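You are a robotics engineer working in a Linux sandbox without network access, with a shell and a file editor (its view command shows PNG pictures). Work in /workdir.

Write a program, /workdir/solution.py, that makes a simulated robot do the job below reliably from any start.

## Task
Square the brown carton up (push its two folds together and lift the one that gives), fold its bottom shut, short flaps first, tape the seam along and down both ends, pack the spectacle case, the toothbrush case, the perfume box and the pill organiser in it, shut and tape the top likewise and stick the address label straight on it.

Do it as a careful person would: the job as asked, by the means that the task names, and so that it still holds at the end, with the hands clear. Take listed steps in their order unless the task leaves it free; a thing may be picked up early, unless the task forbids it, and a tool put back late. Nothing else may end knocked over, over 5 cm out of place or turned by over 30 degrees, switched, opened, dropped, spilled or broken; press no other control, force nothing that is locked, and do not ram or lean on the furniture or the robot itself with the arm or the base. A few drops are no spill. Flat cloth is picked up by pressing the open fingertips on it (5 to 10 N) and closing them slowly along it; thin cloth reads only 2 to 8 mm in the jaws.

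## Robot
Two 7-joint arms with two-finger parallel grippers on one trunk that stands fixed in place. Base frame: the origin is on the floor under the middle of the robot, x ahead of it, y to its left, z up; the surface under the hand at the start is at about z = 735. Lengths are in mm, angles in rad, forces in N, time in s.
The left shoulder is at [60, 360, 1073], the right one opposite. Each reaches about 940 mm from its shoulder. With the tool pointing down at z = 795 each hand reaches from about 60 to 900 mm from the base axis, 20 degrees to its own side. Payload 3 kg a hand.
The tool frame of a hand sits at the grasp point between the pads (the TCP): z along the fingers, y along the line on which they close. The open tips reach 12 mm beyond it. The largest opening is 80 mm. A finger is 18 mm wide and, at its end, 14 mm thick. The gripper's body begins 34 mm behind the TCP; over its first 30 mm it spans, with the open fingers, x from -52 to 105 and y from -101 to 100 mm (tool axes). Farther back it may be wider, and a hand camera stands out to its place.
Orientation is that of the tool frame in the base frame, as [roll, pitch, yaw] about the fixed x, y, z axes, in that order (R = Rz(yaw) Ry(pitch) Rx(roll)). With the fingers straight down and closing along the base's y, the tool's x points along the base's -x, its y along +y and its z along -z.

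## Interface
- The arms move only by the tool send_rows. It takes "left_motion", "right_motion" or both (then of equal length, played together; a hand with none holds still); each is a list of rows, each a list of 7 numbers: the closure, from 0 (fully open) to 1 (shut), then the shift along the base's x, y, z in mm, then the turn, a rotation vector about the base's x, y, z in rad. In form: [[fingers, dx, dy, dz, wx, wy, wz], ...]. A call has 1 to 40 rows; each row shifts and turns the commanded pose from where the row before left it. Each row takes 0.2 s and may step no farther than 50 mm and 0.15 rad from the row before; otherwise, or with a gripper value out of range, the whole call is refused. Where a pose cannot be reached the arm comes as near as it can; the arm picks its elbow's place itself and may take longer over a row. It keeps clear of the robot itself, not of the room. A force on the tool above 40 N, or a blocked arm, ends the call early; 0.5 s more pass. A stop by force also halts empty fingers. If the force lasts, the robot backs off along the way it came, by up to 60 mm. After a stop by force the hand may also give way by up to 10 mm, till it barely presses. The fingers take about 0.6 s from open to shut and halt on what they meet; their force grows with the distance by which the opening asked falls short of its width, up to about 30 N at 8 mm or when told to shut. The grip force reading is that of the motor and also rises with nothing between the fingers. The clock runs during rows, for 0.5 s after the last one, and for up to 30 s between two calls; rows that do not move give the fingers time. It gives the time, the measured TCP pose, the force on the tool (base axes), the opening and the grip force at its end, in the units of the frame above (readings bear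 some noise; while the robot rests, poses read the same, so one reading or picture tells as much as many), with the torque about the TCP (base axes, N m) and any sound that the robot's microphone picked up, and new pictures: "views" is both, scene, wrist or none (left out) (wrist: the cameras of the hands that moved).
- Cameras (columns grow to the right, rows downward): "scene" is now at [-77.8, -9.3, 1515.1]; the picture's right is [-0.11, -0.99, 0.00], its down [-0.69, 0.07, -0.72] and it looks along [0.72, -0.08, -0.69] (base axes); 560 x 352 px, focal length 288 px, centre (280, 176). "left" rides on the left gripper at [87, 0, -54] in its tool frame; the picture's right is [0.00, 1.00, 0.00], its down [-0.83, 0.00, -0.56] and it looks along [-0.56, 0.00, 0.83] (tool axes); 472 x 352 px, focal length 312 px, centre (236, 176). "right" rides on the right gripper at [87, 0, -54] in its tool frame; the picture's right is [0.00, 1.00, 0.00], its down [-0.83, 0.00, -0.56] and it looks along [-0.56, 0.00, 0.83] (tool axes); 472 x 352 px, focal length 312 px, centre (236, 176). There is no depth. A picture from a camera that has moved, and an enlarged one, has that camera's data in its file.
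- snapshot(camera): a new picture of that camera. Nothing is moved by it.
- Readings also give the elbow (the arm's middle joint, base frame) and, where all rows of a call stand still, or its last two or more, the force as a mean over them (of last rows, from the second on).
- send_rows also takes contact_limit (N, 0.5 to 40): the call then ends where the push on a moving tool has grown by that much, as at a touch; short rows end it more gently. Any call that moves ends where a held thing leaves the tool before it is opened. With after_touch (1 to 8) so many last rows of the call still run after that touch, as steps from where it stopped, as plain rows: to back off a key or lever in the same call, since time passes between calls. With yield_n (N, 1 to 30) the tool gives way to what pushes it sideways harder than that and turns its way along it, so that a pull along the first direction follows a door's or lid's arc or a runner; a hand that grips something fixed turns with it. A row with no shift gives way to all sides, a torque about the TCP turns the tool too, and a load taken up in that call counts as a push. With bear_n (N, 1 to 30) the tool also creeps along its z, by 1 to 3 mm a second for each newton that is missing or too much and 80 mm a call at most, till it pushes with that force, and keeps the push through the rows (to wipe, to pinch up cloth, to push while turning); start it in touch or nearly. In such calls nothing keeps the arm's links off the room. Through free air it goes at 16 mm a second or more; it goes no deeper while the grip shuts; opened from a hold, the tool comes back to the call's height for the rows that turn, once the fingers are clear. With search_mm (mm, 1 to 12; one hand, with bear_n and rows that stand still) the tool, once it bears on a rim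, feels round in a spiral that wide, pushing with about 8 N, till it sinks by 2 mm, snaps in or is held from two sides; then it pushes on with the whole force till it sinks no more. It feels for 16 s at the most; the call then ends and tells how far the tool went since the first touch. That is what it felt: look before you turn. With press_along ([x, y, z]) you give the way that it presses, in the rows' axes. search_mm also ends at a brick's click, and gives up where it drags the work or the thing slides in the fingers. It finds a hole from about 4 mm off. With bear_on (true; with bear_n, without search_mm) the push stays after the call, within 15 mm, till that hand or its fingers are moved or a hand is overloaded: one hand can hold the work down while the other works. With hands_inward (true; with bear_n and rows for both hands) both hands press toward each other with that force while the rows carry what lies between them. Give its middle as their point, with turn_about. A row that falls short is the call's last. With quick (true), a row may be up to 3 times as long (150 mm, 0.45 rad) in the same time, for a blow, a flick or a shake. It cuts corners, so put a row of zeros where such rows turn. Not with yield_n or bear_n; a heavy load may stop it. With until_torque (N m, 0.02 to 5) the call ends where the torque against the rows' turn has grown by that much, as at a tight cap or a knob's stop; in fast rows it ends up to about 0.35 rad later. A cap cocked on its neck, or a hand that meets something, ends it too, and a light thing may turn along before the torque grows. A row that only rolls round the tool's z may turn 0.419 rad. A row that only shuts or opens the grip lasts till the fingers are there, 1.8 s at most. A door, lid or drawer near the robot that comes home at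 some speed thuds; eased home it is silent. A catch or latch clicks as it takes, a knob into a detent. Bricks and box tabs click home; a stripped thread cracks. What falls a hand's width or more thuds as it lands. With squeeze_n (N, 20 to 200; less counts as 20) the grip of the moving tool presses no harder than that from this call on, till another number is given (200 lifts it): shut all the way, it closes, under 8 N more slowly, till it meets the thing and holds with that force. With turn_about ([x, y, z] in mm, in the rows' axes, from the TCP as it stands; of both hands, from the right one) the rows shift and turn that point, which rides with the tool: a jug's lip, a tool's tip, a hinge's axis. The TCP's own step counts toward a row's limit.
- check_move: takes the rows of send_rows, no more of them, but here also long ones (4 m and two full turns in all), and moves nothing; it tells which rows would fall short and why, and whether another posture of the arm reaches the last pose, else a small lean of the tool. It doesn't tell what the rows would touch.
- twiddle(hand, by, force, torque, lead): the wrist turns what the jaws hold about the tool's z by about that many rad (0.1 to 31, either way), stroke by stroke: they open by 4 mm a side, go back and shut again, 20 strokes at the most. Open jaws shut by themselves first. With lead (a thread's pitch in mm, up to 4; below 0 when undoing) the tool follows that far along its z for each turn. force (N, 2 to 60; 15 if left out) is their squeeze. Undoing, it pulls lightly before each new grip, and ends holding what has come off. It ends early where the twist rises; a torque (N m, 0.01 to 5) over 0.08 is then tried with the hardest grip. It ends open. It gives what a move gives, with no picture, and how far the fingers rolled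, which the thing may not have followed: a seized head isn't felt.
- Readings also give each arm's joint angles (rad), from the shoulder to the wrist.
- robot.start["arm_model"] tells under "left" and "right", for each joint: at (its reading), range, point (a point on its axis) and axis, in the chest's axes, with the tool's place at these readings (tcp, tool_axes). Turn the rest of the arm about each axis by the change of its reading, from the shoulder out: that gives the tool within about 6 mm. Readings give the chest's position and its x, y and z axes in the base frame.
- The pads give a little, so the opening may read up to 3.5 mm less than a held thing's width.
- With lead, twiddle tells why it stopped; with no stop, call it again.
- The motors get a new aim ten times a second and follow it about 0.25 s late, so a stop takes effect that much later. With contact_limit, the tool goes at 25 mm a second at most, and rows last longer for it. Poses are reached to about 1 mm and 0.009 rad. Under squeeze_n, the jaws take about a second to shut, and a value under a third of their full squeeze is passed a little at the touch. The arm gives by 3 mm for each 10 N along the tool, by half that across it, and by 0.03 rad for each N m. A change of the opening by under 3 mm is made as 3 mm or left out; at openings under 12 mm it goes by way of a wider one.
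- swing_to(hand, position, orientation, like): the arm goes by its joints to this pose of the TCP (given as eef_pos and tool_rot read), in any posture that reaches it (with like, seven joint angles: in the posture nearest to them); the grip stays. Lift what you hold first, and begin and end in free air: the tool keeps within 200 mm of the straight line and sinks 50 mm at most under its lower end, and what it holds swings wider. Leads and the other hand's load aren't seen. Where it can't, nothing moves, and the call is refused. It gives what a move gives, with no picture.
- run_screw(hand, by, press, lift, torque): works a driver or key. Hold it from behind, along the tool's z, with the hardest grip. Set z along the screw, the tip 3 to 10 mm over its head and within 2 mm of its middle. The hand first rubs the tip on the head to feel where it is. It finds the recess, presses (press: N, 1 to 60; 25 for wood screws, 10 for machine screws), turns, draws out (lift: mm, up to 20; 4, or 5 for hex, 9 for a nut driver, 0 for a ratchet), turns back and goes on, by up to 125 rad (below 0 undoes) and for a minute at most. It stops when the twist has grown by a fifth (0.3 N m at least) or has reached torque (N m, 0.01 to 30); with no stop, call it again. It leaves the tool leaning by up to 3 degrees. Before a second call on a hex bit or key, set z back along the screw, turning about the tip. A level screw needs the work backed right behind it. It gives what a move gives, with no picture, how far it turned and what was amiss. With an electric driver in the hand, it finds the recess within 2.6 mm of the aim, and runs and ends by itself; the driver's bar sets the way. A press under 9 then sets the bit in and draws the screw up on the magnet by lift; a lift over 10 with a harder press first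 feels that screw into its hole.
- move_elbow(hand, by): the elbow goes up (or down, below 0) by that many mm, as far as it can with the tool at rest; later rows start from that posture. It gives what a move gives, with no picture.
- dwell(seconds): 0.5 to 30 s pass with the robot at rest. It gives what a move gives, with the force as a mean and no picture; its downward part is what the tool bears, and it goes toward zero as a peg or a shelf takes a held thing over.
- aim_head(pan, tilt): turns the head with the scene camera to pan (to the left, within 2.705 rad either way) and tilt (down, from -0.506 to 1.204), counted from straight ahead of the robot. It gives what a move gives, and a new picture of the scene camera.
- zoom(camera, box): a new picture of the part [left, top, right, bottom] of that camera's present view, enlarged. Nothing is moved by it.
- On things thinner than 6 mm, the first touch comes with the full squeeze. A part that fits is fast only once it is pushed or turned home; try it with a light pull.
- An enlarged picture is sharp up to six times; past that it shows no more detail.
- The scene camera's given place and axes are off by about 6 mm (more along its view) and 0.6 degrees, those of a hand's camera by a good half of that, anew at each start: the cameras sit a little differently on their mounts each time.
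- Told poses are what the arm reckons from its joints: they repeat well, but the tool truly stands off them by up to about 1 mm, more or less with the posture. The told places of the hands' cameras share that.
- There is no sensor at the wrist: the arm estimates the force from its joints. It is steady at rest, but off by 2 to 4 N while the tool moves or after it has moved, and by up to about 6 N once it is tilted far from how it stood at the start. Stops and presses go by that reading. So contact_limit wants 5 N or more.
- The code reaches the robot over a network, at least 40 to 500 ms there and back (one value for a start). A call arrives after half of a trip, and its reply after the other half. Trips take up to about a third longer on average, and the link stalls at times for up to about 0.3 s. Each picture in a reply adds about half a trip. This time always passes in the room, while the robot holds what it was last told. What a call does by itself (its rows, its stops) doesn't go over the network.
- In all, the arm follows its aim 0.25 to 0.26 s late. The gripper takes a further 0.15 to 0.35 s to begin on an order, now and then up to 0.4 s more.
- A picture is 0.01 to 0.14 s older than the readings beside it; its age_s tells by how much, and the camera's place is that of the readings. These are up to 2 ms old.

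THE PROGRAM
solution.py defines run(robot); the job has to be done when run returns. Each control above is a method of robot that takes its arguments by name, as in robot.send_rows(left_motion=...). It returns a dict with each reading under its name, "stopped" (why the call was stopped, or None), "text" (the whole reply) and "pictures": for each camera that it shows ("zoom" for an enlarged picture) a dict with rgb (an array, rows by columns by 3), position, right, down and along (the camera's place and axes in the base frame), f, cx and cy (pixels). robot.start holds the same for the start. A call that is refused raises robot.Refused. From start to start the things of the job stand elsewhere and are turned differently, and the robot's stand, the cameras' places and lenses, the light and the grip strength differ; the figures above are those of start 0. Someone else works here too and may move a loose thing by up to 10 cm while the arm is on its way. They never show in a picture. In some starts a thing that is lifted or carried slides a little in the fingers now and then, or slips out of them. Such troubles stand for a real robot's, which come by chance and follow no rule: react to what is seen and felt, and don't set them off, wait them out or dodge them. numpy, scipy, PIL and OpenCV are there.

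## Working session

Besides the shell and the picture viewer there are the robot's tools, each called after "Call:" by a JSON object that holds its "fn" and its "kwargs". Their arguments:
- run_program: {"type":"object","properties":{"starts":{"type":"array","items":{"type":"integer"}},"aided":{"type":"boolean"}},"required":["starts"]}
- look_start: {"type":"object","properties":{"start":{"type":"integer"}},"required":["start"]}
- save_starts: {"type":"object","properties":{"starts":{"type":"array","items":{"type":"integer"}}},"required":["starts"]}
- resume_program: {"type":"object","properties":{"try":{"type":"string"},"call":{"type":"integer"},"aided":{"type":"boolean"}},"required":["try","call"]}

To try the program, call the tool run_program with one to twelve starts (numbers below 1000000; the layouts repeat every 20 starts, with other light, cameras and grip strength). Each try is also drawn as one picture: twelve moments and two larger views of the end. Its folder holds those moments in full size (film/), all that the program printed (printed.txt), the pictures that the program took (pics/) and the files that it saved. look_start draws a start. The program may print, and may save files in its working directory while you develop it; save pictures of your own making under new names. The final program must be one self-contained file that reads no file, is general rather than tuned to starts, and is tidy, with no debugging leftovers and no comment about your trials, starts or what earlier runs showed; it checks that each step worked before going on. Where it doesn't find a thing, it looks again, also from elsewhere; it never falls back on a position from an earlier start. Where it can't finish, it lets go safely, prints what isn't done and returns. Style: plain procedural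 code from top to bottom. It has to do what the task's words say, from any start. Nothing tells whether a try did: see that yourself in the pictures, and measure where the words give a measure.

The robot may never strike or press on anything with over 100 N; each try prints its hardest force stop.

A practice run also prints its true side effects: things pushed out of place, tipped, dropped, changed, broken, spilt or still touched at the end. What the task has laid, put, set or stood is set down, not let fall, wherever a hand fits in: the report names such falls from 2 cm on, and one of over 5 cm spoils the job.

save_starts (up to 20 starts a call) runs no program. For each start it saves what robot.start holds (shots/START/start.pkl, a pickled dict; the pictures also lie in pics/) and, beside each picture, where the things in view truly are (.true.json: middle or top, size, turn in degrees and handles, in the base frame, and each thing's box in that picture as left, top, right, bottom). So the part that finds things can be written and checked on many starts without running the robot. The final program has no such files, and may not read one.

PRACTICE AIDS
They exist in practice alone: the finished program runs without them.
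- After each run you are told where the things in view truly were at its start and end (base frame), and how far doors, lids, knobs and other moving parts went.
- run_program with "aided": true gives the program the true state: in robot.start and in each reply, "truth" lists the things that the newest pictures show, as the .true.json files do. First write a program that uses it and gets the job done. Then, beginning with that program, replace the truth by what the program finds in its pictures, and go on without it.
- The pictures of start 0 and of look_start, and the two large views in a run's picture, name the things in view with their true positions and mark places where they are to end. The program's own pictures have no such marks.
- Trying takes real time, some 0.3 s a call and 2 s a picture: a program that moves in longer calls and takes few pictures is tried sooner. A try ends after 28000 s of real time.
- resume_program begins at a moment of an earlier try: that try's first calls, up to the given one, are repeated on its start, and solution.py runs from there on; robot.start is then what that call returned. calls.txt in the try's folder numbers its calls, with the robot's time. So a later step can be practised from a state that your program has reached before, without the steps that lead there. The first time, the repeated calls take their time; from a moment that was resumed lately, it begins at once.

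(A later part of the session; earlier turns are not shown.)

```bash
cd /workdir && cat src/a_base.py src/b_kin.py src/c_models.py
```

```text
"""Make up a flat carton, pack it, tape it and label it with two arms.

Lengths are in mm, forces in N, joint angles in rad and all other angles in degrees.
A pose is (position, rotation matrix); a waypoint may add the closure of the fingers.
Things are modelled as sets of boxes, which serve both to find them in pictures and to keep clear of them.
"""
from functools import partial
from itertools import product

import cv2
import numpy as np
from scipy.optimize import least_squares
from scipy.spatial.transform import Rotation

HANDS = ('left', 'right')
UP = np.array([0., 0., 1.])
TABLE, TABLE_LENGTH = 735., 1100.

# The latest readings, the commanded poses and what is known of the cameras and the things.
S = {}


# ---------------------------------------------------------------- geometry

def vec(*values):
    return np.array(values, float)


def unit(v):
    return v / np.linalg.norm(v)


def sin(angle):
    return np.sin(np.radians(angle))


def cos(angle):
    return np.cos(np.radians(angle))


def turn(axis, angle):
    return Rotation.from_rotvec(unit(axis) * np.radians(angle)).as_matrix()


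def heading(yaw):
    """The level direction of this yaw and the one to its right."""
    return vec(cos(yaw), sin(yaw), 0), vec(sin(yaw), -cos(yaw), 0)


def wrap(angle, period=180):
    return (angle + period / 2) % period - period / 2


def tool(z, side):
    """Tool orientation with the fingers along z and the camera toward side."""
    z = unit(z)
    x = unit(side - z * (side @ z))
    return np.column_stack([x, np.cross(z, x), z])


def other_way(route):
    """The same route with the two fingers swapped."""
    return [(w[0], w[1] * vec(-1, -1, 1), *w[2:]) for w in route]


def between(a, b, step, angle):
    """Poses from a (left out) to b in steps of at most step mm and angle rad."""
    shift, spin = b[0] - a[0], Rotation.from_matrix(b[1] @ a[1].T).as_rotvec()
    n = int(max(np.linalg.norm(shift) / step, np.linalg.norm(spin) / angle)) + 1
    return [(a[0] + shift * s, Rotation.from_rotvec(spin * s).as_matrix() @ a[1]) for s in np.arange(1, n + 1) / n]


def dense(route, step=40, angle=.15):
    return [route[0][:2]] + [p for a, b in zip(route, route[1:]) for p in between(a, b, step, angle)]


CORNERS = np.array([[i, j, k] for i in (0, 1) for j in (0, 1) for k in (0, 1)], float)


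def block(low, high, axes=np.eye(3), origin=0.):
    """The eight corners of the box from low to high, in axes given as rows."""
    return origin + (np.array(low) + CORNERS * np.subtract(high, low)) @ np.array(axes)


def stand(boxes, x, y, yaw):
    """Boxes given in a thing's own frame, put on the table at this place."""
    return np.array(boxes) @ turn(UP, yaw).T + vec(x, y, TABLE)


def distance(points, boxes):
    """How far each point lies outside the nearest of the boxes (below 0 inside)."""
    nearest = np.full(points.shape[:-1], 999.)
    for box in boxes:
        sides = box[[4, 2, 1]] - box[0]
        size = np.linalg.norm(sides, axis=1)
        out = np.abs((points - box.mean(0)) @ (sides.T / size)) - size / 2
        nearest = np.minimum(nearest, np.linalg.norm(np.maximum(out, 0), axis=-1) + np.minimum(out.max(-1), 0))
    return nearest


# ---------------------------------------------------------------- the arms' kinematics

LIMITS = np.array([[-2.862, 2.862], [-1.727, 1.727], [-2.862, 2.862], [.105, 3.036],
                   [-2.862, 2.862], [-.575, 3.124], [-3.647, 2.076]])
SHOULDER = {'left': vec(60, 360, 1073), 'right': vec(60, -360, 1073)}
SENSE = {'left': vec(-1, 1, -1, 1, -1, 1, -1), 'right': np.ones(7)}
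LINKS = np.array([[0, 0, 0], [0, 0, 0], [0, 0, 316], [82.5, 0, 0], [-82.5, 0, 384], [0, 0, 0], [-88, 0, 0]])
REST = vec(0, -.5, 0, 1.9, 0, 1.74, 0)
# Balls that fill an arm, as (link, centre, radius), and a hand without its fingers, as (centre, radius).
ARM_BALLS = [(2, (0, 0, 0), 58), (2, (0, 0, -100), 62), (3, (0, 68, 0), 50), (3, (0, -68, 0), 50),
             (3, (-82.5, 0, 80), 60), (4, (0, 0, -200), 62), (4, (0, 0, 0), 58), (4, (0, 85, 0), 48),
             (4, (0, -85, 0), 48), (6, (0, 0, -35), 50), (6, (0, 0, 60), 50)]
ARM_RADII = np.array([ball[2] for ball in ARM_BALLS])
HAND_BALLS = np.array([(0, y, z, r) for y in (-80, -54, -27, 0, 27, 54, 80) for z, r in ((-56, 23), (-80, 27))]
                      + [(-37, 0, -60, 15), (-37, 0, -80, 15), (55, 0, -68, 16), (86, 0, -62, 19)])


def about(axis, angles):
    matrix = np.zeros(np.shape(angles) + (3, 3))
    j, k = (axis + 1) % 3, (axis + 2) % 3
    matrix[..., axis, axis] = 1
    matrix[..., j, j] = matrix[..., k, k] = np.cos(angles)
    matrix[..., k, j] = np.sin(angles)
    matrix[..., j, k] = -np.sin(angles)
    return matrix


def chain(hand, q):
    """The frames of the seven joints and of the tool, for any array of postures."""
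    q = q * SENSE[hand]
    p, R, frames = SHOULDER[hand], np.eye(3), []
    for i in range(7):
        p = p + R @ LINKS[i]
        R = R @ about(1 if i % 2 else 2, q[..., i])
        frames.append((p + 0 * R[..., 0], R))
    return frames + [(p + 207 * R[..., 2], R)]


def arm_balls(hand, q):
    frames = chain(hand, q)
    return np.stack([frames[i][0] + frames[i][1] @ vec(*centre) for i, centre, _ in ARM_BALLS], -2)


def hand_balls(p, R, closure=0.):
    """Rows of centre and radius that fill a hand with its fingers."""
    half = 40 * (1 - closure)
    fingers = [(0, side * (half + r - 1), z, r) for side in (1, -1) for z, r in ((5, 8), (-9, 10), (-24, 13))]
    balls = np.vstack([fingers, HAND_BALLS])
    return np.c_[p + balls[:, :3] @ R.T, balls[:, 3]]


def swept(route):
    """The balls of a hand all along a route."""
    return np.vstack([hand_balls(*route[0])] + [hand_balls(p, R, *b[2:]) for a, b in zip(route, route[1:]) for p, R in between(a, b, 12, .12)])


def specks(boxes):
    """Balls of no size all over the boxes."""
    shares = np.mgrid[0:1:9j, 0:1:3j, 0:1:3j].reshape(3, -1).T
    return np.vstack([np.c_[box[0] + shares @ (box[[4, 2, 1]] - box[0]), 0 * shares[:, 0]] for box in boxes])


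def room(balls, boxes, by=0.):
    """The least gap between the boxes and the balls, shifted by so much; it is exact up to 30 mm."""
    low = balls[balls[:, 2] - balls[:, 3] < np.max(boxes, axis=(0, 1))[2] + 30]
    return (distance(low[:, :3] + by, boxes) - low[:, 3]).min(initial=30)


def postures(hand, p, R, n=120):
    """All postures that reach a pose, for n angles of the last joint."""
    q7 = np.tile(np.linspace(-np.pi, np.pi, n, endpoint=False), 4)
    wrist_over, shoulder = np.repeat([0, 0, 1, 1], n), np.repeat([1, -1, 1, -1], n)
    R6 = R @ about(2, -q7)
    wrist = p - 207 * R[:, 2] + 88 * R6[..., 0] - SHOULDER[hand]
    a, b = 316 * 384 - 82.5 ** 2, 82.5 * 700
    with np.errstate(invalid='ignore', divide='ignore'):
        q4 = np.arctan2(b, a) + np.arccos(((wrist ** 2).sum(1) - 2 * 82.5 ** 2 - 316 ** 2 - 384 ** 2) / 2 / np.hypot(a, b))
        u = about(1, -q4) @ vec(82.5, 0, 316) + LINKS[4]
        w = np.einsum('nji,nj->ni', R6, wrist)
        q5 = np.arcsin(-w[:, 1] / u[:, 0])
    q5 = np.where(wrist_over, np.pi - q5, q5)
    q6 = np.arctan2(u[:, 0] * np.cos(q5), u[:, 2]) - np.arctan2(w[:, 0], w[:, 2])
    z = R6 @ about(1, -q6) @ about(2, -q5) @ about(1, -q4)
    q1 = np.arctan2(shoulder * z[:, 1, 2], shoulder * z[:, 0, 2])
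    q2 = shoulder * np.arccos(np.clip(z[:, 2, 2], -1, 1))
    q3 = np.arctan2(shoulder * z[:, 2, 1], -shoulder * z[:, 2, 0])
    q = np.stack([q1, q2, q3, q4, q5, q6, q7], 1) * SENSE[hand]
    q = wrap(q[np.isfinite(q).all(1)] - LIMITS.mean(1), 2 * np.pi) + LIMITS.mean(1)
    return q[((q > LIMITS[:, 0]) & (q < LIMITS[:, 1])).all(1)]


def in_reach(hand, waypoint):
    """Whether the arm gets there without stretching out straight."""
    return (postures(hand, *waypoint[:2])[:, 3] > .75).any()


def within_reach(hand, waypoint, spare=20):
    """The waypoint, drawn toward the shoulder till the arm reaches it with so much to spare."""
    inward = unit((SHOULDER[hand] - waypoint[0]) * vec(1, 1, 0))
    return raised(waypoint, inward * next((by for by in range(0, 300, 8) if in_reach(hand, raised(waypoint, inward * (by - spare)))), 300))


def track(hand, q, poses):
    """The joint paths (pose, posture, joint) that the arm takes along the poses from the postures q."""
    q, path = np.atleast_2d(q), []
    for p, R in poses:
        for _ in range(3):
            frames = chain(hand, q)
            tip, facing = frames[-1]
            axes = np.stack([frames[i][1][..., 1 if i % 2 else 2] * SENSE[hand][i] for i in range(7)], 1)
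            arms = tip[:, None] - np.stack([frames[i][0] for i in range(7)], 1)
            J = np.concatenate([np.cross(axes, arms) / 1000, axes], 2)
            error = np.concatenate([(p - tip) / 1000, Rotation.from_matrix(R @ facing.transpose(0, 2, 1)).as_rotvec()], 1)
            change = J @ np.linalg.solve(J.transpose(0, 2, 1) @ J + 1e-4 * np.eye(6), error[..., None])
            q = q + np.clip(change[..., 0], -.3, .3)
        path.append(q)


# ---------------------------------------------------------------- the things

# The carton: half its inside length and width, half the walls' height, the flaps' length, the card's thickness.
HALF_LONG, HALF_WIDE, HALF_HIGH, FLAP, CARD = 120., 85., 50.5, 85., 3.5
SHORT_HINGE = HALF_HIGH - CARD
# The height of the upper hinge line over the table, on the other flaps and on the closed bottom.
RIM = {False: 2 * HALF_HIGH + FLAP + .5, True: 2 * HALF_HIGH + 2}
# The upper flaps' angles inward, from the right long one round by the short one ahead.
OPEN, TUCKED, SPREAD, SHUT = (0, 0, 0, 0), (0, 60, 0, 60), (-64, 0, -64, 0), (90, 90, 90, 90)
# The things to pack, in order: their size, and how much smaller their round edges make them look.
ITEMS = {'spectacle case': ((145, 52, 34), 10), 'perfume box': ((85, 45, 36), 2),
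         'toothbrush case': ((185, 32, 26), 7), 'pill organiser': ((125, 34, 22), 5)}
# How high the label lies on its feeder, and how far to the right of the seam its middle is to go.
LABEL_HEIGHT, LABEL_LANE = 75., -43.
# The tape gun lies on its side. Its frame: from the middle of the handle, x toward the roller, z up.
GUN_HEIGHT = 29.
ROLLER = vec(236, -33, 0)
GUN = np.array([block((-57, -10, -14), (70, 10, 14)), block((0, -1, -25), (134, 1, 25), turn(UP, 59.7), vec(167.5, 64.7, 0))]
               + [block((-52, -14, -26), (52, 14, 26), turn(UP, a), vec(130.5, 26, 0)) for a in range(0, 180, 30)])
# What its side plate leaves in sight when it lies overturned.
OVERTURNED_GUN = np.array([block((-57, -10, -21), (54, 10, 7))]
                          + [[(130.5 + side * half, y, z) for half, y in edges for side in (1, -1) for z in (-27, 23)]
                             for edges in (((50, -43), (37, -65)), ((37, -65), (14, -78)))])
# When it stands on its roll and its butt: all of it, and what is in sight from the side of its plate.
STANDING_GUNS = [np.array(boxes) @ (turn(vec(0, 1, 0), -20) @ turn(vec(1, 0, 0), -90)).T + 2 * UP for boxes in (
    GUN, [GUN[0], block((96, 52, -26), (165, 74, -10)), block((96, -22, -12), (165, 0, 26)), block((224, -45, -12), (248, -21, 25))])]


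def panels(corners, hinge, lower, upper):
    """The walls round these four corners and their flaps, folded inward by the given angles (None for no flap)."""
    boxes = []
    for i in range(4):
        start, along = corners[i], corners[(i + 1) % 4] - corners[i]
        length = np.linalg.norm(along)
        along = along / length
        out = np.cross(along, hinge)
        boxes.append(block((0, 0, -HALF_HIGH), (length, CARD, HALF_HIGH), (along, out, hinge), start))
        for way, angle in ((-hinge, lower[i]), (hinge, upper[i])):
            if angle is not None:
                axes = along, out * cos(angle) + way * sin(angle), way * cos(angle) - out * sin(angle)
                boxes.append(block((2.5, 0, 0), (length - 2.5, CARD, FLAP), axes, start + way * (SHORT_HINGE if i % 2 else HALF_HIGH)))
    return np.array(boxes)


def flat_carton(x, y, yaw):
    """The carton lying flat about the middle between its folds; its own y runs to the fold that lies on the table."""
    low, lifted = CARD, CARD + 2 * HALF_WIDE * sin(2)
    corners = [vec(0, 205, low), vec(0, -35, low), vec(0, -205, lifted), vec(0, 35, lifted)]
    return stand(panels(corners, vec(-1, 0, 0), [0] * 4, [0] * 4), x, y, yaw)


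def carton(x, y, yaw, right=0., ahead=0., left=0., behind=0., shear=0., upright=False):
    """The standing carton, its seam along yaw, with the angles of its upper flaps."""
    z, lean = RIM[upright] - HALF_HIGH, HALF_WIDE * sin(shear)
    corners = [vec(a * HALF_LONG + b * lean, b * HALF_WIDE * cos(shear), z) for a, b in ((-1, -1), (1, -1), (1, 1), (-1, 1))]
    return stand(panels(corners, UP, [90 if upright else 0] * 4, [right, ahead, left, behind]), x, y, yaw)


def brick(x, y, yaw, size):
    return stand([block((-size[0] / 2, -size[1] / 2, 0), (size[0] / 2, size[1] / 2, size[2]))], x, y, yaw)


def gun(x, y, yaw, lift=0., pitch=0., roll=0., boxes=GUN):
    """The tape gun, which may be lifted and tilted by something under it."""
    return stand(boxes @ (turn(vec(0, 1, 0), pitch) @ turn(vec(1, 0, 0), roll)).T + UP * (GUN_HEIGHT + lift), x, y, yaw)


def label(x, y, yaw, height=LABEL_HEIGHT):
    """The label, its long side along yaw."""
    return stand([block((-57, -38, height - .3), (57, 38, height))], x, y, yaw)


def feeder(x, y, yaw):
    """The feeder under the label at this place, with the label's free end."""
    return stand([block((-33, -60, 0), (85, 60, LABEL_HEIGHT)), block((-57, -38, LABEL_HEIGHT - 3), (0, 38, LABEL_HEIGHT))], x, y, yaw)
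```

```bash
cd /workdir && cat src/d_see.py src/e_routes.py
```

```text
# ---------------------------------------------------------------- pictures

# Colours against the table's grey, as (least hue, most hue, least saturation, most saturation, least brightness).
COLOURS = {'carton': (15, 48, .25, 9, .08), 'gun': (-15, 50, .52, 9, .08), 'shaded gun': (-20, 46, .3, 9, .06),
           'red': (-20, 17, .45, 9, .12), 'spectacle case': (-170, -105, .22, 9, .1), 'perfume box': (-55, 4, .12, .55, .45),
           'toothbrush case': (155, 205, .32, 9, .1), 'pill organiser': (46, 75, .65, 9, .2),
           'label': (-180, 180, 0, .2, 1.22), 'paper': (-180, 180, 0, .22, .65), 'not dark': (-180, 180, 0, 9, .65)}


def project(view, points, mount=None):
    """Pixels and depths of points; mount is the camera's error as a shift and a rotation vector."""
    mount = S['mount'][view['camera']] if mount is None else mount
    local = ((points - view['position']) @ view['axes'].T - mount[:3]) @ Rotation.from_rotvec(mount[3:]).as_matrix()
    depth = np.maximum(local[..., 2:], 5.)
    return view['f'] * local[..., :2] / depth + vec(view['cx'] - .5, view['cy'] - .5), depth[..., 0]


def on_level(view, pixel, z):
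    """Where the ray through a pixel meets the height z."""
    mount = S['mount'][view['camera']]
    ray = vec(pixel[0] + .5 - view['cx'], pixel[1] + .5 - view['cy'], view['f'])
    ray = Rotation.from_rotvec(mount[3:]).apply(ray) @ view['axes']
    origin = view['position'] + mount[:3] @ view['axes']
    return origin + ray * (z - origin[2]) / min(ray[2], -1e-6)


def sample(image, pixels):
    """An image's values at these pixels, and nan outside it."""
    grid = np.clip(pixels, -9, 9999).astype(np.float32).reshape(-1, 1 if pixels.ndim < 3 else pixels.shape[-2], 2)
    values = cv2.remap(image.astype(np.float32), grid, None, cv2.INTER_LINEAR, borderValue=(np.nan,) * 3)
    return values.reshape(pixels.shape[:-1] + image.shape[2:])


def silhouette(view, boxes):
    image = np.zeros(view['rgb'].shape[:2], np.uint8)
    for pixels in project(view, boxes)[0]:
        cv2.fillConvexPoly(image, cv2.convexHull(np.clip(pixels * 8, -1e5, 1e5).astype(np.int32)), 1, shift=3)
    return image


def hidden_by_robot(view):
    """The pixels that the robot itself covers."""
    hidden = np.zeros(view['rgb'].shape[:2], np.uint8)
    for hand in HANDS:
        p, R = pose(hand)
        half = S[hand + '_width'] / 2
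        fingers = [block((-11, side * (half - 1), -36), (11, side * (half + thick), tip), R.T, p)
                   for side in (1, -1) for thick, tip in ((18, 14), (30, -12))]
        hidden |= silhouette(view, np.array(fingers))
        if hand == view['camera']:
            continue
        arm = np.c_[arm_balls(hand, joints(hand)), ARM_RADII]
        limbs = [np.linspace(arm[i], arm[j], 6) for i, j in ((0, 1), (4, 5), (5, 7), (5, 8), (6, 9), (9, 10))]
        balls = np.vstack(limbs + [arm, hand_balls(p, R)[6:]])
        for pixel, depth, radius in zip(*project(view, balls[:, :3]), balls[:, 3]):
            if depth > radius and np.abs(pixel).max() < 1e4:
                cv2.circle(hidden, (int(pixel[0]), int(pixel[1])), int(view['f'] * (radius + 6) / depth), 1, -1)
    return hidden > 0


def make_view(camera, picture):
    view = dict(picture, camera=camera, axes=np.array([picture[k] for k in ('right', 'down', 'along')], float))
    view['hidden'] = hidden_by_robot(view)
    return view


def set_white(views):
    """Take a camera's grey from the middle of the table."""
    near, right, left = S['table']
    grid = np.mgrid[near + 20:near + 340:40j, right + 230:left - 100:60j].reshape(2, -1).T
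    points = np.c_[grid, np.full(len(grid), TABLE)]
    colours = np.vstack([sample(np.where(v['hidden'][..., None], np.nan, v['rgb']), project(v, points)[0]) for v in views])
    logs = np.log(colours[np.isfinite(colours).all(1)] + 5)
    greys = logs[np.ptp(logs, axis=1) < .28]
    white = np.median(greys if len(greys) > 20 else logs, axis=0)
    for reach in (.2, .12, .08):
        off = logs - white
        near = (np.ptp(off, axis=1) < reach) & (np.abs(off[:, 1]) < .3)
        white = np.median(logs[near], axis=0) if near.any() else white
    S['white'][views[0]['camera']] = np.exp(white) - 5


def mask(view, colour):
    """Which pixels have this colour."""
    if colour not in view:
        light = cv2.GaussianBlur(view['rgb'].astype(np.float32), (0, 0), .8) / S['white'][view['camera']]
        r, g, b = np.log(light + .02).transpose(2, 0, 1)
        x, y = (2 * r - g - b) / 6 ** .5, (g - b) / 2 ** .5
        hue0, hue1, pale, deep, dark = COLOURS[colour]
        saturation = np.hypot(x, y)
        view[colour] = (((np.degrees(np.arctan2(y, x)) - hue0) % 360 <= hue1 - hue0) & (saturation >= pale) & (saturation < deep)
                        & (light.max(2) > dark))
    return view[colour]


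def outline(view, boxes, colour, reach):
    """Match points on the outline of the boxes with the nearest border of the colour, within reach mm.

    Gives the points (as two corners and a share), the normals in mm a pixel, the matched pixels and the number tried.
    """
    pixels = project(view, boxes)[0]
    ends, shares = [], []
    for k, corners in enumerate(pixels):
        hull = cv2.convexHull(corners.astype(np.float32), returnPoints=False)[:, 0]
        for i, j in zip(hull, np.roll(hull, -1)):
            n = min(int(np.linalg.norm(corners[j] - corners[i]) / 5), 150)
            ends += [(8 * k + i, 8 * k + j)] * n
            shares += list((np.arange(n) + .5) / n)
    ends, shares = np.array(ends + [(0, 7)]), np.array(shares + [.5])[:, None]
    a, b = boxes.reshape(-1, 3)[ends.T]
    at, depth = project(view, a + (b - a) * shares)
    along = np.diff(pixels.reshape(-1, 2)[ends], axis=1)[:, 0]
    normal = along[:, ::-1] * vec(1, -1) / (np.linalg.norm(along, axis=1, keepdims=True) + 1e-9)
    scale = depth / view['f']
    offsets = np.linspace(-1, 1, 41) * np.maximum(reach / scale, 2.5)[:, None]
    lines = at[:, None] + offsets[..., None] * normal[:, None]
    seen = (sample(silhouette(view, boxes), at + 2.5 * normal) < .1) & (sample(view['hidden'], lines).sum(1) == 0)
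    profile = sample(cv2.GaussianBlur(mask(view, colour).astype(np.float32), (0, 0), 1), lines) - .5
    steps = (profile[:, :-1] >= 0) & (profile[:, 1:] < 0)
    rows, i = np.arange(len(at)), np.where(steps, np.abs(np.arange(40) - 19.5), 99).argmin(1)
    found = seen & steps[rows, i]
    part = profile[rows, i] / (profile[rows, i] - profile[rows, i + 1] + 1e-9)
    border = lines[rows, i] + part[:, None] * (lines[rows, i + 1] - lines[rows, i])
    return ends[found], shares[found], (normal * scale[:, None])[found], border[found], seen.sum()


def fit(model, guess, spread, colour, views, reaches=(14, 8, 4), cameras=()):
    """Fit model(*values) to the borders of a colour, and with it the mounts of the named cameras.

    The values stay within about spread of the guess. Gives them and the share of the outline that matches.
    """
    n = len(guess)
    values = np.r_[guess, np.zeros(6 * len(cameras))]
    prior = values.copy()
    spread = np.r_[spread, np.ravel([vec(4, 4, 7, .008, .008, .008) * (1 if c == 'scene' else .55) for c in cameras])]

    def errors(values):
        corners = model(*values[:n]).reshape(-1, 3)
        mounts = dict(zip(cameras, values[n:].reshape(-1, 6)))
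        out = []
        for view, (ends, shares, normal, border, _) in zip(views, matches):
            a, b = corners[ends.T]
            out.append(((project(view, a + (b - a) * shares, mounts.get(view['camera']))[0] - border) * normal).sum(1))
        return np.concatenate(out)

    def cost(values):
        off = errors(values)
        return np.r_[np.sign(off) * np.sqrt(np.log1p((off * 4 / reach) ** 2)), 2 * (values - prior) / spread]

    for reach in reaches:
        matches = [outline(view, model(*values[:n]), colour, reach) for view in views]
        values = least_squares(cost, values, x_scale=spread, max_nfev=12).x
        S['mount'].update(zip(cameras, values[n:].reshape(-1, 6)))
    return values[:n], (np.abs(errors(values)) < 2.5).sum() / max(sum(match[4] for match in matches), 25)


def search(model, starts, colour, views):
    """From each start, shift and turn the model till it covers the most of the colour; the best come first."""
    gains = [np.where(view['hidden'], 0, mask(view, colour) * 2 - 1).astype(np.int8) for view in views]

    def cover(values):
        boxes = model(*values)
        return sum((silhouette(view, boxes) * gain).sum() for view, gain in zip(views, gains))

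    results = []
    for start in starts:
        values = np.array(start, float)
        best = cover(values)
        for step in (24, 12, 6, 3):
            for _ in range(8):
                trials = values + np.eye(3, len(values))[[0, 1, 2, 0, 1, 2]] * vec(1, 1, .6, -1, -1, -.6)[:, None] * step
                scores = [cover(trial) for trial in trials]
                if max(scores) <= best:
                    break
                values, best = trials[np.argmax(scores)], max(scores)
        results.append((best, values))
    return [values for _, values in sorted(results, key=lambda result: -result[0])]


def on_feeder(view, place):
    """The share of the feeder round a label at this place that is dark, as it should be."""
    rim = (silhouette(view, feeder(*place[:2], 0)) > silhouette(view, label(*place[:2], 0))) & ~view['hidden']
    return (rim & ~mask(view, 'not dark')).sum() / max(rim.sum(), 1)


def patches(view, colour, z, area):
    """The places, at height z, of the patches of a colour that are about area mm2 large in the picture."""
    image = cv2.morphologyEx((mask(view, colour) & ~view['hidden']).astype(np.uint8), cv2.MORPH_OPEN, np.ones((2, 2), np.uint8))
    _, _, stats, middles = cv2.connectedComponentsWithStats(image)
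    found = []
    for pixels, middle in zip(stats[1:, cv2.CC_STAT_AREA], middles[1:]):
        place = on_level(view, middle, z)
        ratio = pixels * (project(view, place)[1] / view['f']) ** 2 / area
        if .15 < ratio < 3 and 380 < place[0] < 1080 and abs(place[1]) < 850 and (colour != 'label' or on_feeder(view, place) > .45):
            found.append((abs(np.log(ratio)), place))
    return [place for _, place in sorted(found, key=lambda patch: patch[0])[:4]]


# ---------------------------------------------------------------- routes

def tip_at(point, z, side, closure):
    """The waypoint that puts the middle between the fingertips on a point."""
    R = tool(z, side)
    return point - 12 * R[:, 2], R, closure


def raised(waypoint, shift):
    return (waypoint[0] + shift, *waypoint[1:])


def carton_axes(place, upright):
    """The seam's direction u, the direction w to its right, and points from the middle of the upper hinge lines."""
    u, w = heading(place[2])
    return u, w, lambda a, b, h: vec(place[0], place[1], TABLE + RIM[upright] + h) + u * a + w * b


def half_diagonal(angle):
    """How far the flat carton's two folds are from its middle when they have opened by this angle."""
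    return np.hypot(HALF_LONG + HALF_WIDE * cos(angle), HALF_WIDE * sin(angle))


def squaring_routes(flat, goal):
    """Stages of (step, {hand: route}) that square the flat carton up and stand it at goal, bottom flaps up."""
    def pair(middle, frame, left, right, lean):
        ways = []
        for side, offset in ((1, left), (-1, right)):
            R = frame @ turn(vec(1, 0, 0), -side * lean) @ tool(-UP, vec(0, side, 0))
            ways.append((middle + frame @ offset - R @ vec(-9, 0, 12), R, .45))
        return ways

    def folds(angle, push):
        """Where the two folds are when the walls have opened by this angle and the right fold has risen."""
        tilt = angle * .415
        return (vec(-12, 205 - 240 * (1 - cos(tilt)) - push, 3.5 + 240 * sin(tilt) + min(angle, 1)),
                vec(-12, -205 + 170 * (1 - cos(angle - tilt)) + push, 9 + 170 * sin(angle - tilt) - min(angle, 3)))

    def lying(angle, push, height=0):
        return pair(vec(flat[0], flat[1], TABLE + height), turn(UP, flat[2]), *folds(angle, push), 7)

    def carried(x, y, z, angle, lean, roll, yaw):
        half = half_diagonal(angle) - 2
        return pair(vec(x, y, z), turn(UP, yaw) @ turn(vec(0, 1, 0), roll), vec(-12, half, 0), vec(-12, -half, 0), lean)

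    start = vec(flat[0], flat[1], TABLE) + turn(UP, flat[2]) @ (sum(folds(60, 3)) / 2 * vec(0, 1, 1))
    air, down = vec(goal[0] - 50, goal[1] + 40, 950), vec(goal[0], goal[1], TABLE + HALF_HIGH + FLAP + .5)
    yaw = goal[2] - 53
    keys = np.array([(*start, 60, 7, 0, flat[2]), (*(start + air)[:2] / 2, 940, 75, 50, 0, flat[2] / 2),
                     (*air, 85, 90, 0, 0), (*air, 95, 90, 90, 0), (*down + 26 * UP, 126, 90, 90, yaw),
                     (*down, 126, 90, 90, yaw), (*down, 60, 90, 90, yaw)])
    stages = [(45, [lying(0, -9, 130)]), (15, [lying(0, -9, 45), lying(0, -9, 10)]), (5, [lying(0, -9)]), (4, [lying(0, 7)]),
              (5, [lying(6, 7), lying(12, 7), lying(20, 6), lying(28, 5)]), (10, [lying(45, 4), lying(60, 3)])]
    for a, b, n in zip(keys, keys[1:], (16, 12, 20, 14, 5, 20)):
        stages.append((45, [carried(*key) for key in np.linspace(a, b, n + 1)[1:]]))
    stages.append((45, [[raised(way, 150 * UP) for way in stages[-1][1][-1]]]))
    return [(step, {hand: [both[i] for both in ways] for i, hand in enumerate(HANDS)}) for step, ways in stages]


def bending_route(hand, place, shear, goal, angle):
    """One hand's part in pushing the standing carton's folds together till they open by this angle, and leaving it at goal."""
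    def fold(place, opened, gap, height):
        out = heading(place[2] + 35)[0] * (1 if hand == 'left' else -1)
        middle = vec(place[0], place[1], TABLE + 150 + height)
        return tip_at(middle + out * (half_diagonal(opened) + gap), -out * cos(15) - UP * sin(15), UP, .72)

    start = place - vec(0, 0, shear * .37)
    return ([fold(start, 90 - shear, 35, 150), fold(start, 90 - shear, 35, 0), fold(start, 110, 0, 0)]
            + [fold(goal, angle, 0, 0), fold(goal, 90, 35, 0), fold(goal, 90, 35, 150)])


def tucking_route(hand, place, side):
    """One hand's part in bending a short bottom flap far inward, where it keeps the carton square."""
    u, w, at = carton_axes(place, False)
    out = u * np.sign(u[1]) * (1 if hand == 'left' else -1)

    def finger(angle):
        lean = np.interp(angle, [-20, 30, 128], [14, 20, 32])
        point = at(0, -26 * side, -CARD) + out * HALF_LONG + 46 * (UP * cos(angle) - out * sin(angle))
        point += (out * cos(angle) + UP * sin(angle)) * (CARD + 14 * abs(cos(angle + lean)))
        return tip_at(point, -out * sin(lean) - UP * cos(lean), w * side, 1.)

    above = raised(finger(-20), 70 * UP)
    return [above] + [finger(a) for a in (*np.linspace(-20, 128, 20), 110, 90, 70, 50)] + [above]


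def dragging_routes(place, shear, goal, upright):
    """Routes that pinch one of the two flaps that stand up and drag the carton to goal, clear of the table's edge."""
    routes = []
    spin = wrap(goal[2] - place[2])
    for side in (1, -1):
        def pinch(share, height, closure):
            x, y, yaw = place + share * vec(goal[0] - place[0], goal[1] - place[1], spin)
            inside = S['table'][0] + 118 - 2 * abs(yaw - 90) if 0 < share < 1 and not upright else 0
            u, w, at = carton_axes((max(x, inside), y, yaw), upright)
            if upright:
                return at(side * (HALF_LONG + CARD / 2), 0, 60 + height), tool(-UP, w), closure
            return at(-side * HALF_WIDE * sin(shear), side * (HALF_WIDE * cos(shear) + CARD / 2), 67 + height), tool(-UP, u), closure

        route = [pinch(0, 90, .4), pinch(0, 0, .4)] + [pinch(s, 0, 1) for s in np.linspace(0, 1, 9)] + [pinch(1, 0, .4), pinch(1, 90, .4)]
        routes += [route, other_way(route)]
    return routes


def closing_routes(place, upright, flaps):
    """The parts of both hands in shutting the upper flaps, which stand at these angles."""
    u, w, at = carton_axes(place, upright)
    far, near = flaps[0], flaps[2]

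    def level(depth, b, h, closure, pitch, roll=0):
        side = UP * cos(roll) - w * sin(roll)
        return tip_at(at(HALF_LONG - depth, b, h), -u * cos(pitch) - side * sin(pitch), side, closure)

    def pinch(angle, closure, depth=33):
        return level(depth, HALF_WIDE - 68 * sin(angle) + 1.75 * cos(angle), 68 * cos(angle) + 1.75 * sin(angle), closure, 8, angle)

    def straddle(depth, b, h):
        return tip_at(at(depth + 40 - HALF_LONG, b, h) + 9 * leaning[:, 0], leaning[:, 2], w, 0.)

    def above(a, b, h):
        return tip_at(at(a, b, h), -UP, -u, 0.)

    def hook(angle, depth, gap):
        """One open finger behind the near long flap, depth below its edge."""
        edge = at(50, -HALF_WIDE, 0) + (w * sin(angle) + UP * cos(angle)) * FLAP - (w * cos(angle) - UP * sin(angle)) * CARD
        back, across = w * sin(angle * .45) + UP * cos(angle * .45), w * cos(angle * .45) - UP * sin(angle * .45)
        return tip_at(edge + across * (40 - gap) - back * depth, -back, -u, 0.)

    leaning = tool(w * sin(25) - UP * cos(25), w)
    near_short = [(-15, 10, 130), (-15, 10, 62), (-3, 10, 62), (29, 10, 55), (52, 6, 35), (56, 6, 29)]
    far_short = [(-25, 130), (-15, 58), (0, 58), (34, 54), (34, 25), (34, -8)]
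    held = straddle(80, 2, -6)
    return {
        'shorts': {'left': [level(d, 40, h + 8.5, 1., 15) for d, h in far_short], 'right': [straddle(*x) for x in near_short]},
        'hold shorts': {'right': [straddle(63, 2, 11), straddle(80, 2, 7), held]},
        'reach long': {'left': [level(-20, 40, 25, 1., 15), pinch(far, .3, -20), pinch(far, .3)]},
        'first long': {'left': [pinch(a, 1.) for a in np.linspace(far, 62, int((62 - far) / 8) + 1)]},
        'cross over': {'right': [raised(held, UP * h - w * 15) for h in (25, 125)] + [above(50, -57, 120)] * int(near < -20)
                       + [hook(near, -35, 16), hook(near, 22, 16)]},
        'second long': {'right': [hook(a, 16 - a / 10, 0) for a in np.arange(near + 10, -4, 10)]
                        + [above(50, 70 * sin(a) - 3.5 * cos(a) - 45, 70 * cos(a) + 3.5 * sin(a)) for a in (10, 20, 32, 43)] + [above(50, 0, 36)]},
        'let go': {'left': [pinch(62, .75), pinch(62, .75, -20)]},
        'press': {'right': [above(50, 0, 3)]},
        'reach seam': {'left': [level(-20, 0, 40, 0., 20), level(30, 0, 25, 0., 20)]},
        'take over': {'left': [level(30, 0, 3, 0., 20)]},
        'shift': {'right': [above(50, 0, 40), above(-85, 0, 40), above(-85, 0, 10)]},
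        'press again': {'right': [above(-85, 0, -1)]}}


def hold(place, upright, beside, height):
    """The left hand's waypoint over the shut flaps: across the seam, or beside the way of the tape gun."""
    u, w, at = carton_axes(place, upright)
    a, b, bearing, lean, closure = (60, 60, 18, 45, .4) if beside else (58, -2, 42, 24, 0.)
    out = w * cos(bearing) + u * sin(bearing)
    return tip_at(at(a, b, height + 2 + 9 * sin(lean)), -out * sin(lean) - UP * cos(lean), out, closure)


# The right hand's grasps in the tape gun's frame, and the arm's posture at the beginning of a strip.
GRASPS = {name: (vec(*seat), tool(vec(sin(pitch), 0, -cos(pitch)), vec(camera, 0, 0))) for name, seat, pitch, camera in (
    ('taping', (56, 0, 2.5), 28, 1), ('pulling', (42, 0, 2), -9, 1), ('far', (52, 0, 12), -30, -1),
    ('butt', (-26, 0, 0), 0, 1), ('roll', (118, -1, 58), 4, -1))}
TAPING_POSTURE = vec(.65, 1.1, -1.05, 1.4, 2.2, 1.3, -1.35)


def taping_routes(place, upright):
    """The parts of the tape gun's way up one end, along the seam and down the other end, its roller just off the card."""
    u, w, at = carton_axes(place, upright)

    def roller(a, h, tilt):
        nose = -u * sin(tilt) - UP * cos(tilt)
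        frame = np.column_stack([nose, np.cross(-w, nose), -w])
        return at(a, 0, h) + frame @ (seat - ROLLER), frame @ facing, 1.

    seat, facing = GRASPS['taping']
    low = (-200, 80 - RIM[upright], -25)
    parts = {'come': [low, (-152, -65, -25)],
             'first end': [(-142, -65, -25), (-139, -65, -25), (-137.5, -35, -25), (-137, -3, -25)],
             'first edge': [(-128, 16, -25), (-121, 20, -25)],
             'seam': np.linspace((-112, 18, -25), (-60, 18, 0), 6),
             'rest of seam': [*np.linspace((-30, 18, 4), (60, 18, 15), 4), *np.linspace((70, 18, 20), (112, 18, 38), 5)],
             'second edge': [(122, 15, 50), (133, 13, 58), (140, 3, 64)],
             'second end': [(139, -9, 65), (137, -30, 63), (133, -63, 58)],
             'leave': [(170, -50, 50), (170, 60, 45), (60, 80, 15), (-170, 55, -15), low]}
    return {name: [roller(*x) for x in ways] for name, ways in parts.items()}


def hanging_route(place, side):
    """The way from the lying tape gun's butt up to where it hangs along the fingers, with the camera toward its nose (1) or butt."""
    route = []
    for swung, above in [(angle, 0) for angle in range(0, 61, 10)] + [(60, 75)]:
        frame = turn(UP, place[2]) @ turn(vec(1, 0, 0), -22 * sin(swung) * sin(place[2]))
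        route.append((vec(place[0], place[1], TABLE + GUN_HEIGHT) + frame @ vec(245 - 271 * cos(swung), 0, 271 * sin(swung) + above),
                      frame @ tool(vec(sin(swung / 2.2), 0, -cos(swung / 2.2)), vec(side, 0, 0)), 1.))
    return [within_reach('right', way) for way in route]


def tipping_route(goal):
    """The way down of the tape gun that is held across its roll, tilted so far that it will come to lie flat at goal."""
    frame = turn(UP, goal[2] + 20) @ turn(vec(1, 0, 0), 48)
    down = stand([(113, 75, 0)], *goal)[0] + frame @ vec(-14, 28, 88), frame @ GRASPS['roll'][1], 1.
    return [raised(down, 70 * UP), down]


def turning_route(hand, place, goal):
    """One hand's part in turning the carton over about a diagonal, with a corner between its fingers."""
    def corner(middle, bearing, roll, pitch, gap):
        axis = heading(bearing)[0]
        out = axis if hand == 'left' else -axis
        z = -out * cos(pitch) - UP * sin(pitch)
        return tip_at(middle + out * (135.3 + gap + 9 * sin(pitch)), z, turn(axis, roll) @ -UP, .55)

    first, last = (place[2] - 32.8) % 180, 92
    start, end = vec(place[0], place[1], TABLE + 126), vec(goal[0], goal[1], TABLE + 74)
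    air = (start + end) / 2 + UP * 116
    return ([corner(start + 110 * UP, first, 0, 15, 50), corner(start, first, 0, 15, 30)]
            + [corner(start + h * UP, first, 0, 15, -3) for h in (0, 15)]
            + [corner(air, (first + last) / 2, roll, 0, -3) for roll in range(0, 181, 15)]
            + [corner(end + h * UP, last, 180, 15, gap) for h, gap in ((15, -3), (0, -3), (0, 35), (110, 55))])


def spreading_route(hand, place, upright):
    """One hand's part in bending a long flap far outward, so that it stays out of the way."""
    u, w, at = carton_axes(place, upright)
    out = w * np.sign(w[1]) * (1 if hand == 'left' else -1)
    near = out[0] < 0

    def finger(angle):
        lean = np.interp(angle, [0, 60, 130], [30, 10, 10] if near else [0, -5, -5])
        point = at(0, 0, 0) + out * (HALF_WIDE - max(0, lean - angle) * .3) + np.interp(angle, [0, 60], [65, 55]) * (out * sin(angle) + UP * cos(angle))
        return tip_at(point + (UP * sin(angle) - out * cos(angle)) * 9 * abs(cos(angle + lean)), -out * sin(lean) - UP * cos(lean), out, 1.)

    return ([raised(finger(-10), 90 * UP + out * 80 * near), raised(finger(-10), 45 * UP)]
            + [finger(a) for a in (-10, 15, 30, 45, 60, 75, 90, 110, 130, 110, 90, 60)] + [raised(finger(60), 120 * UP)])
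```

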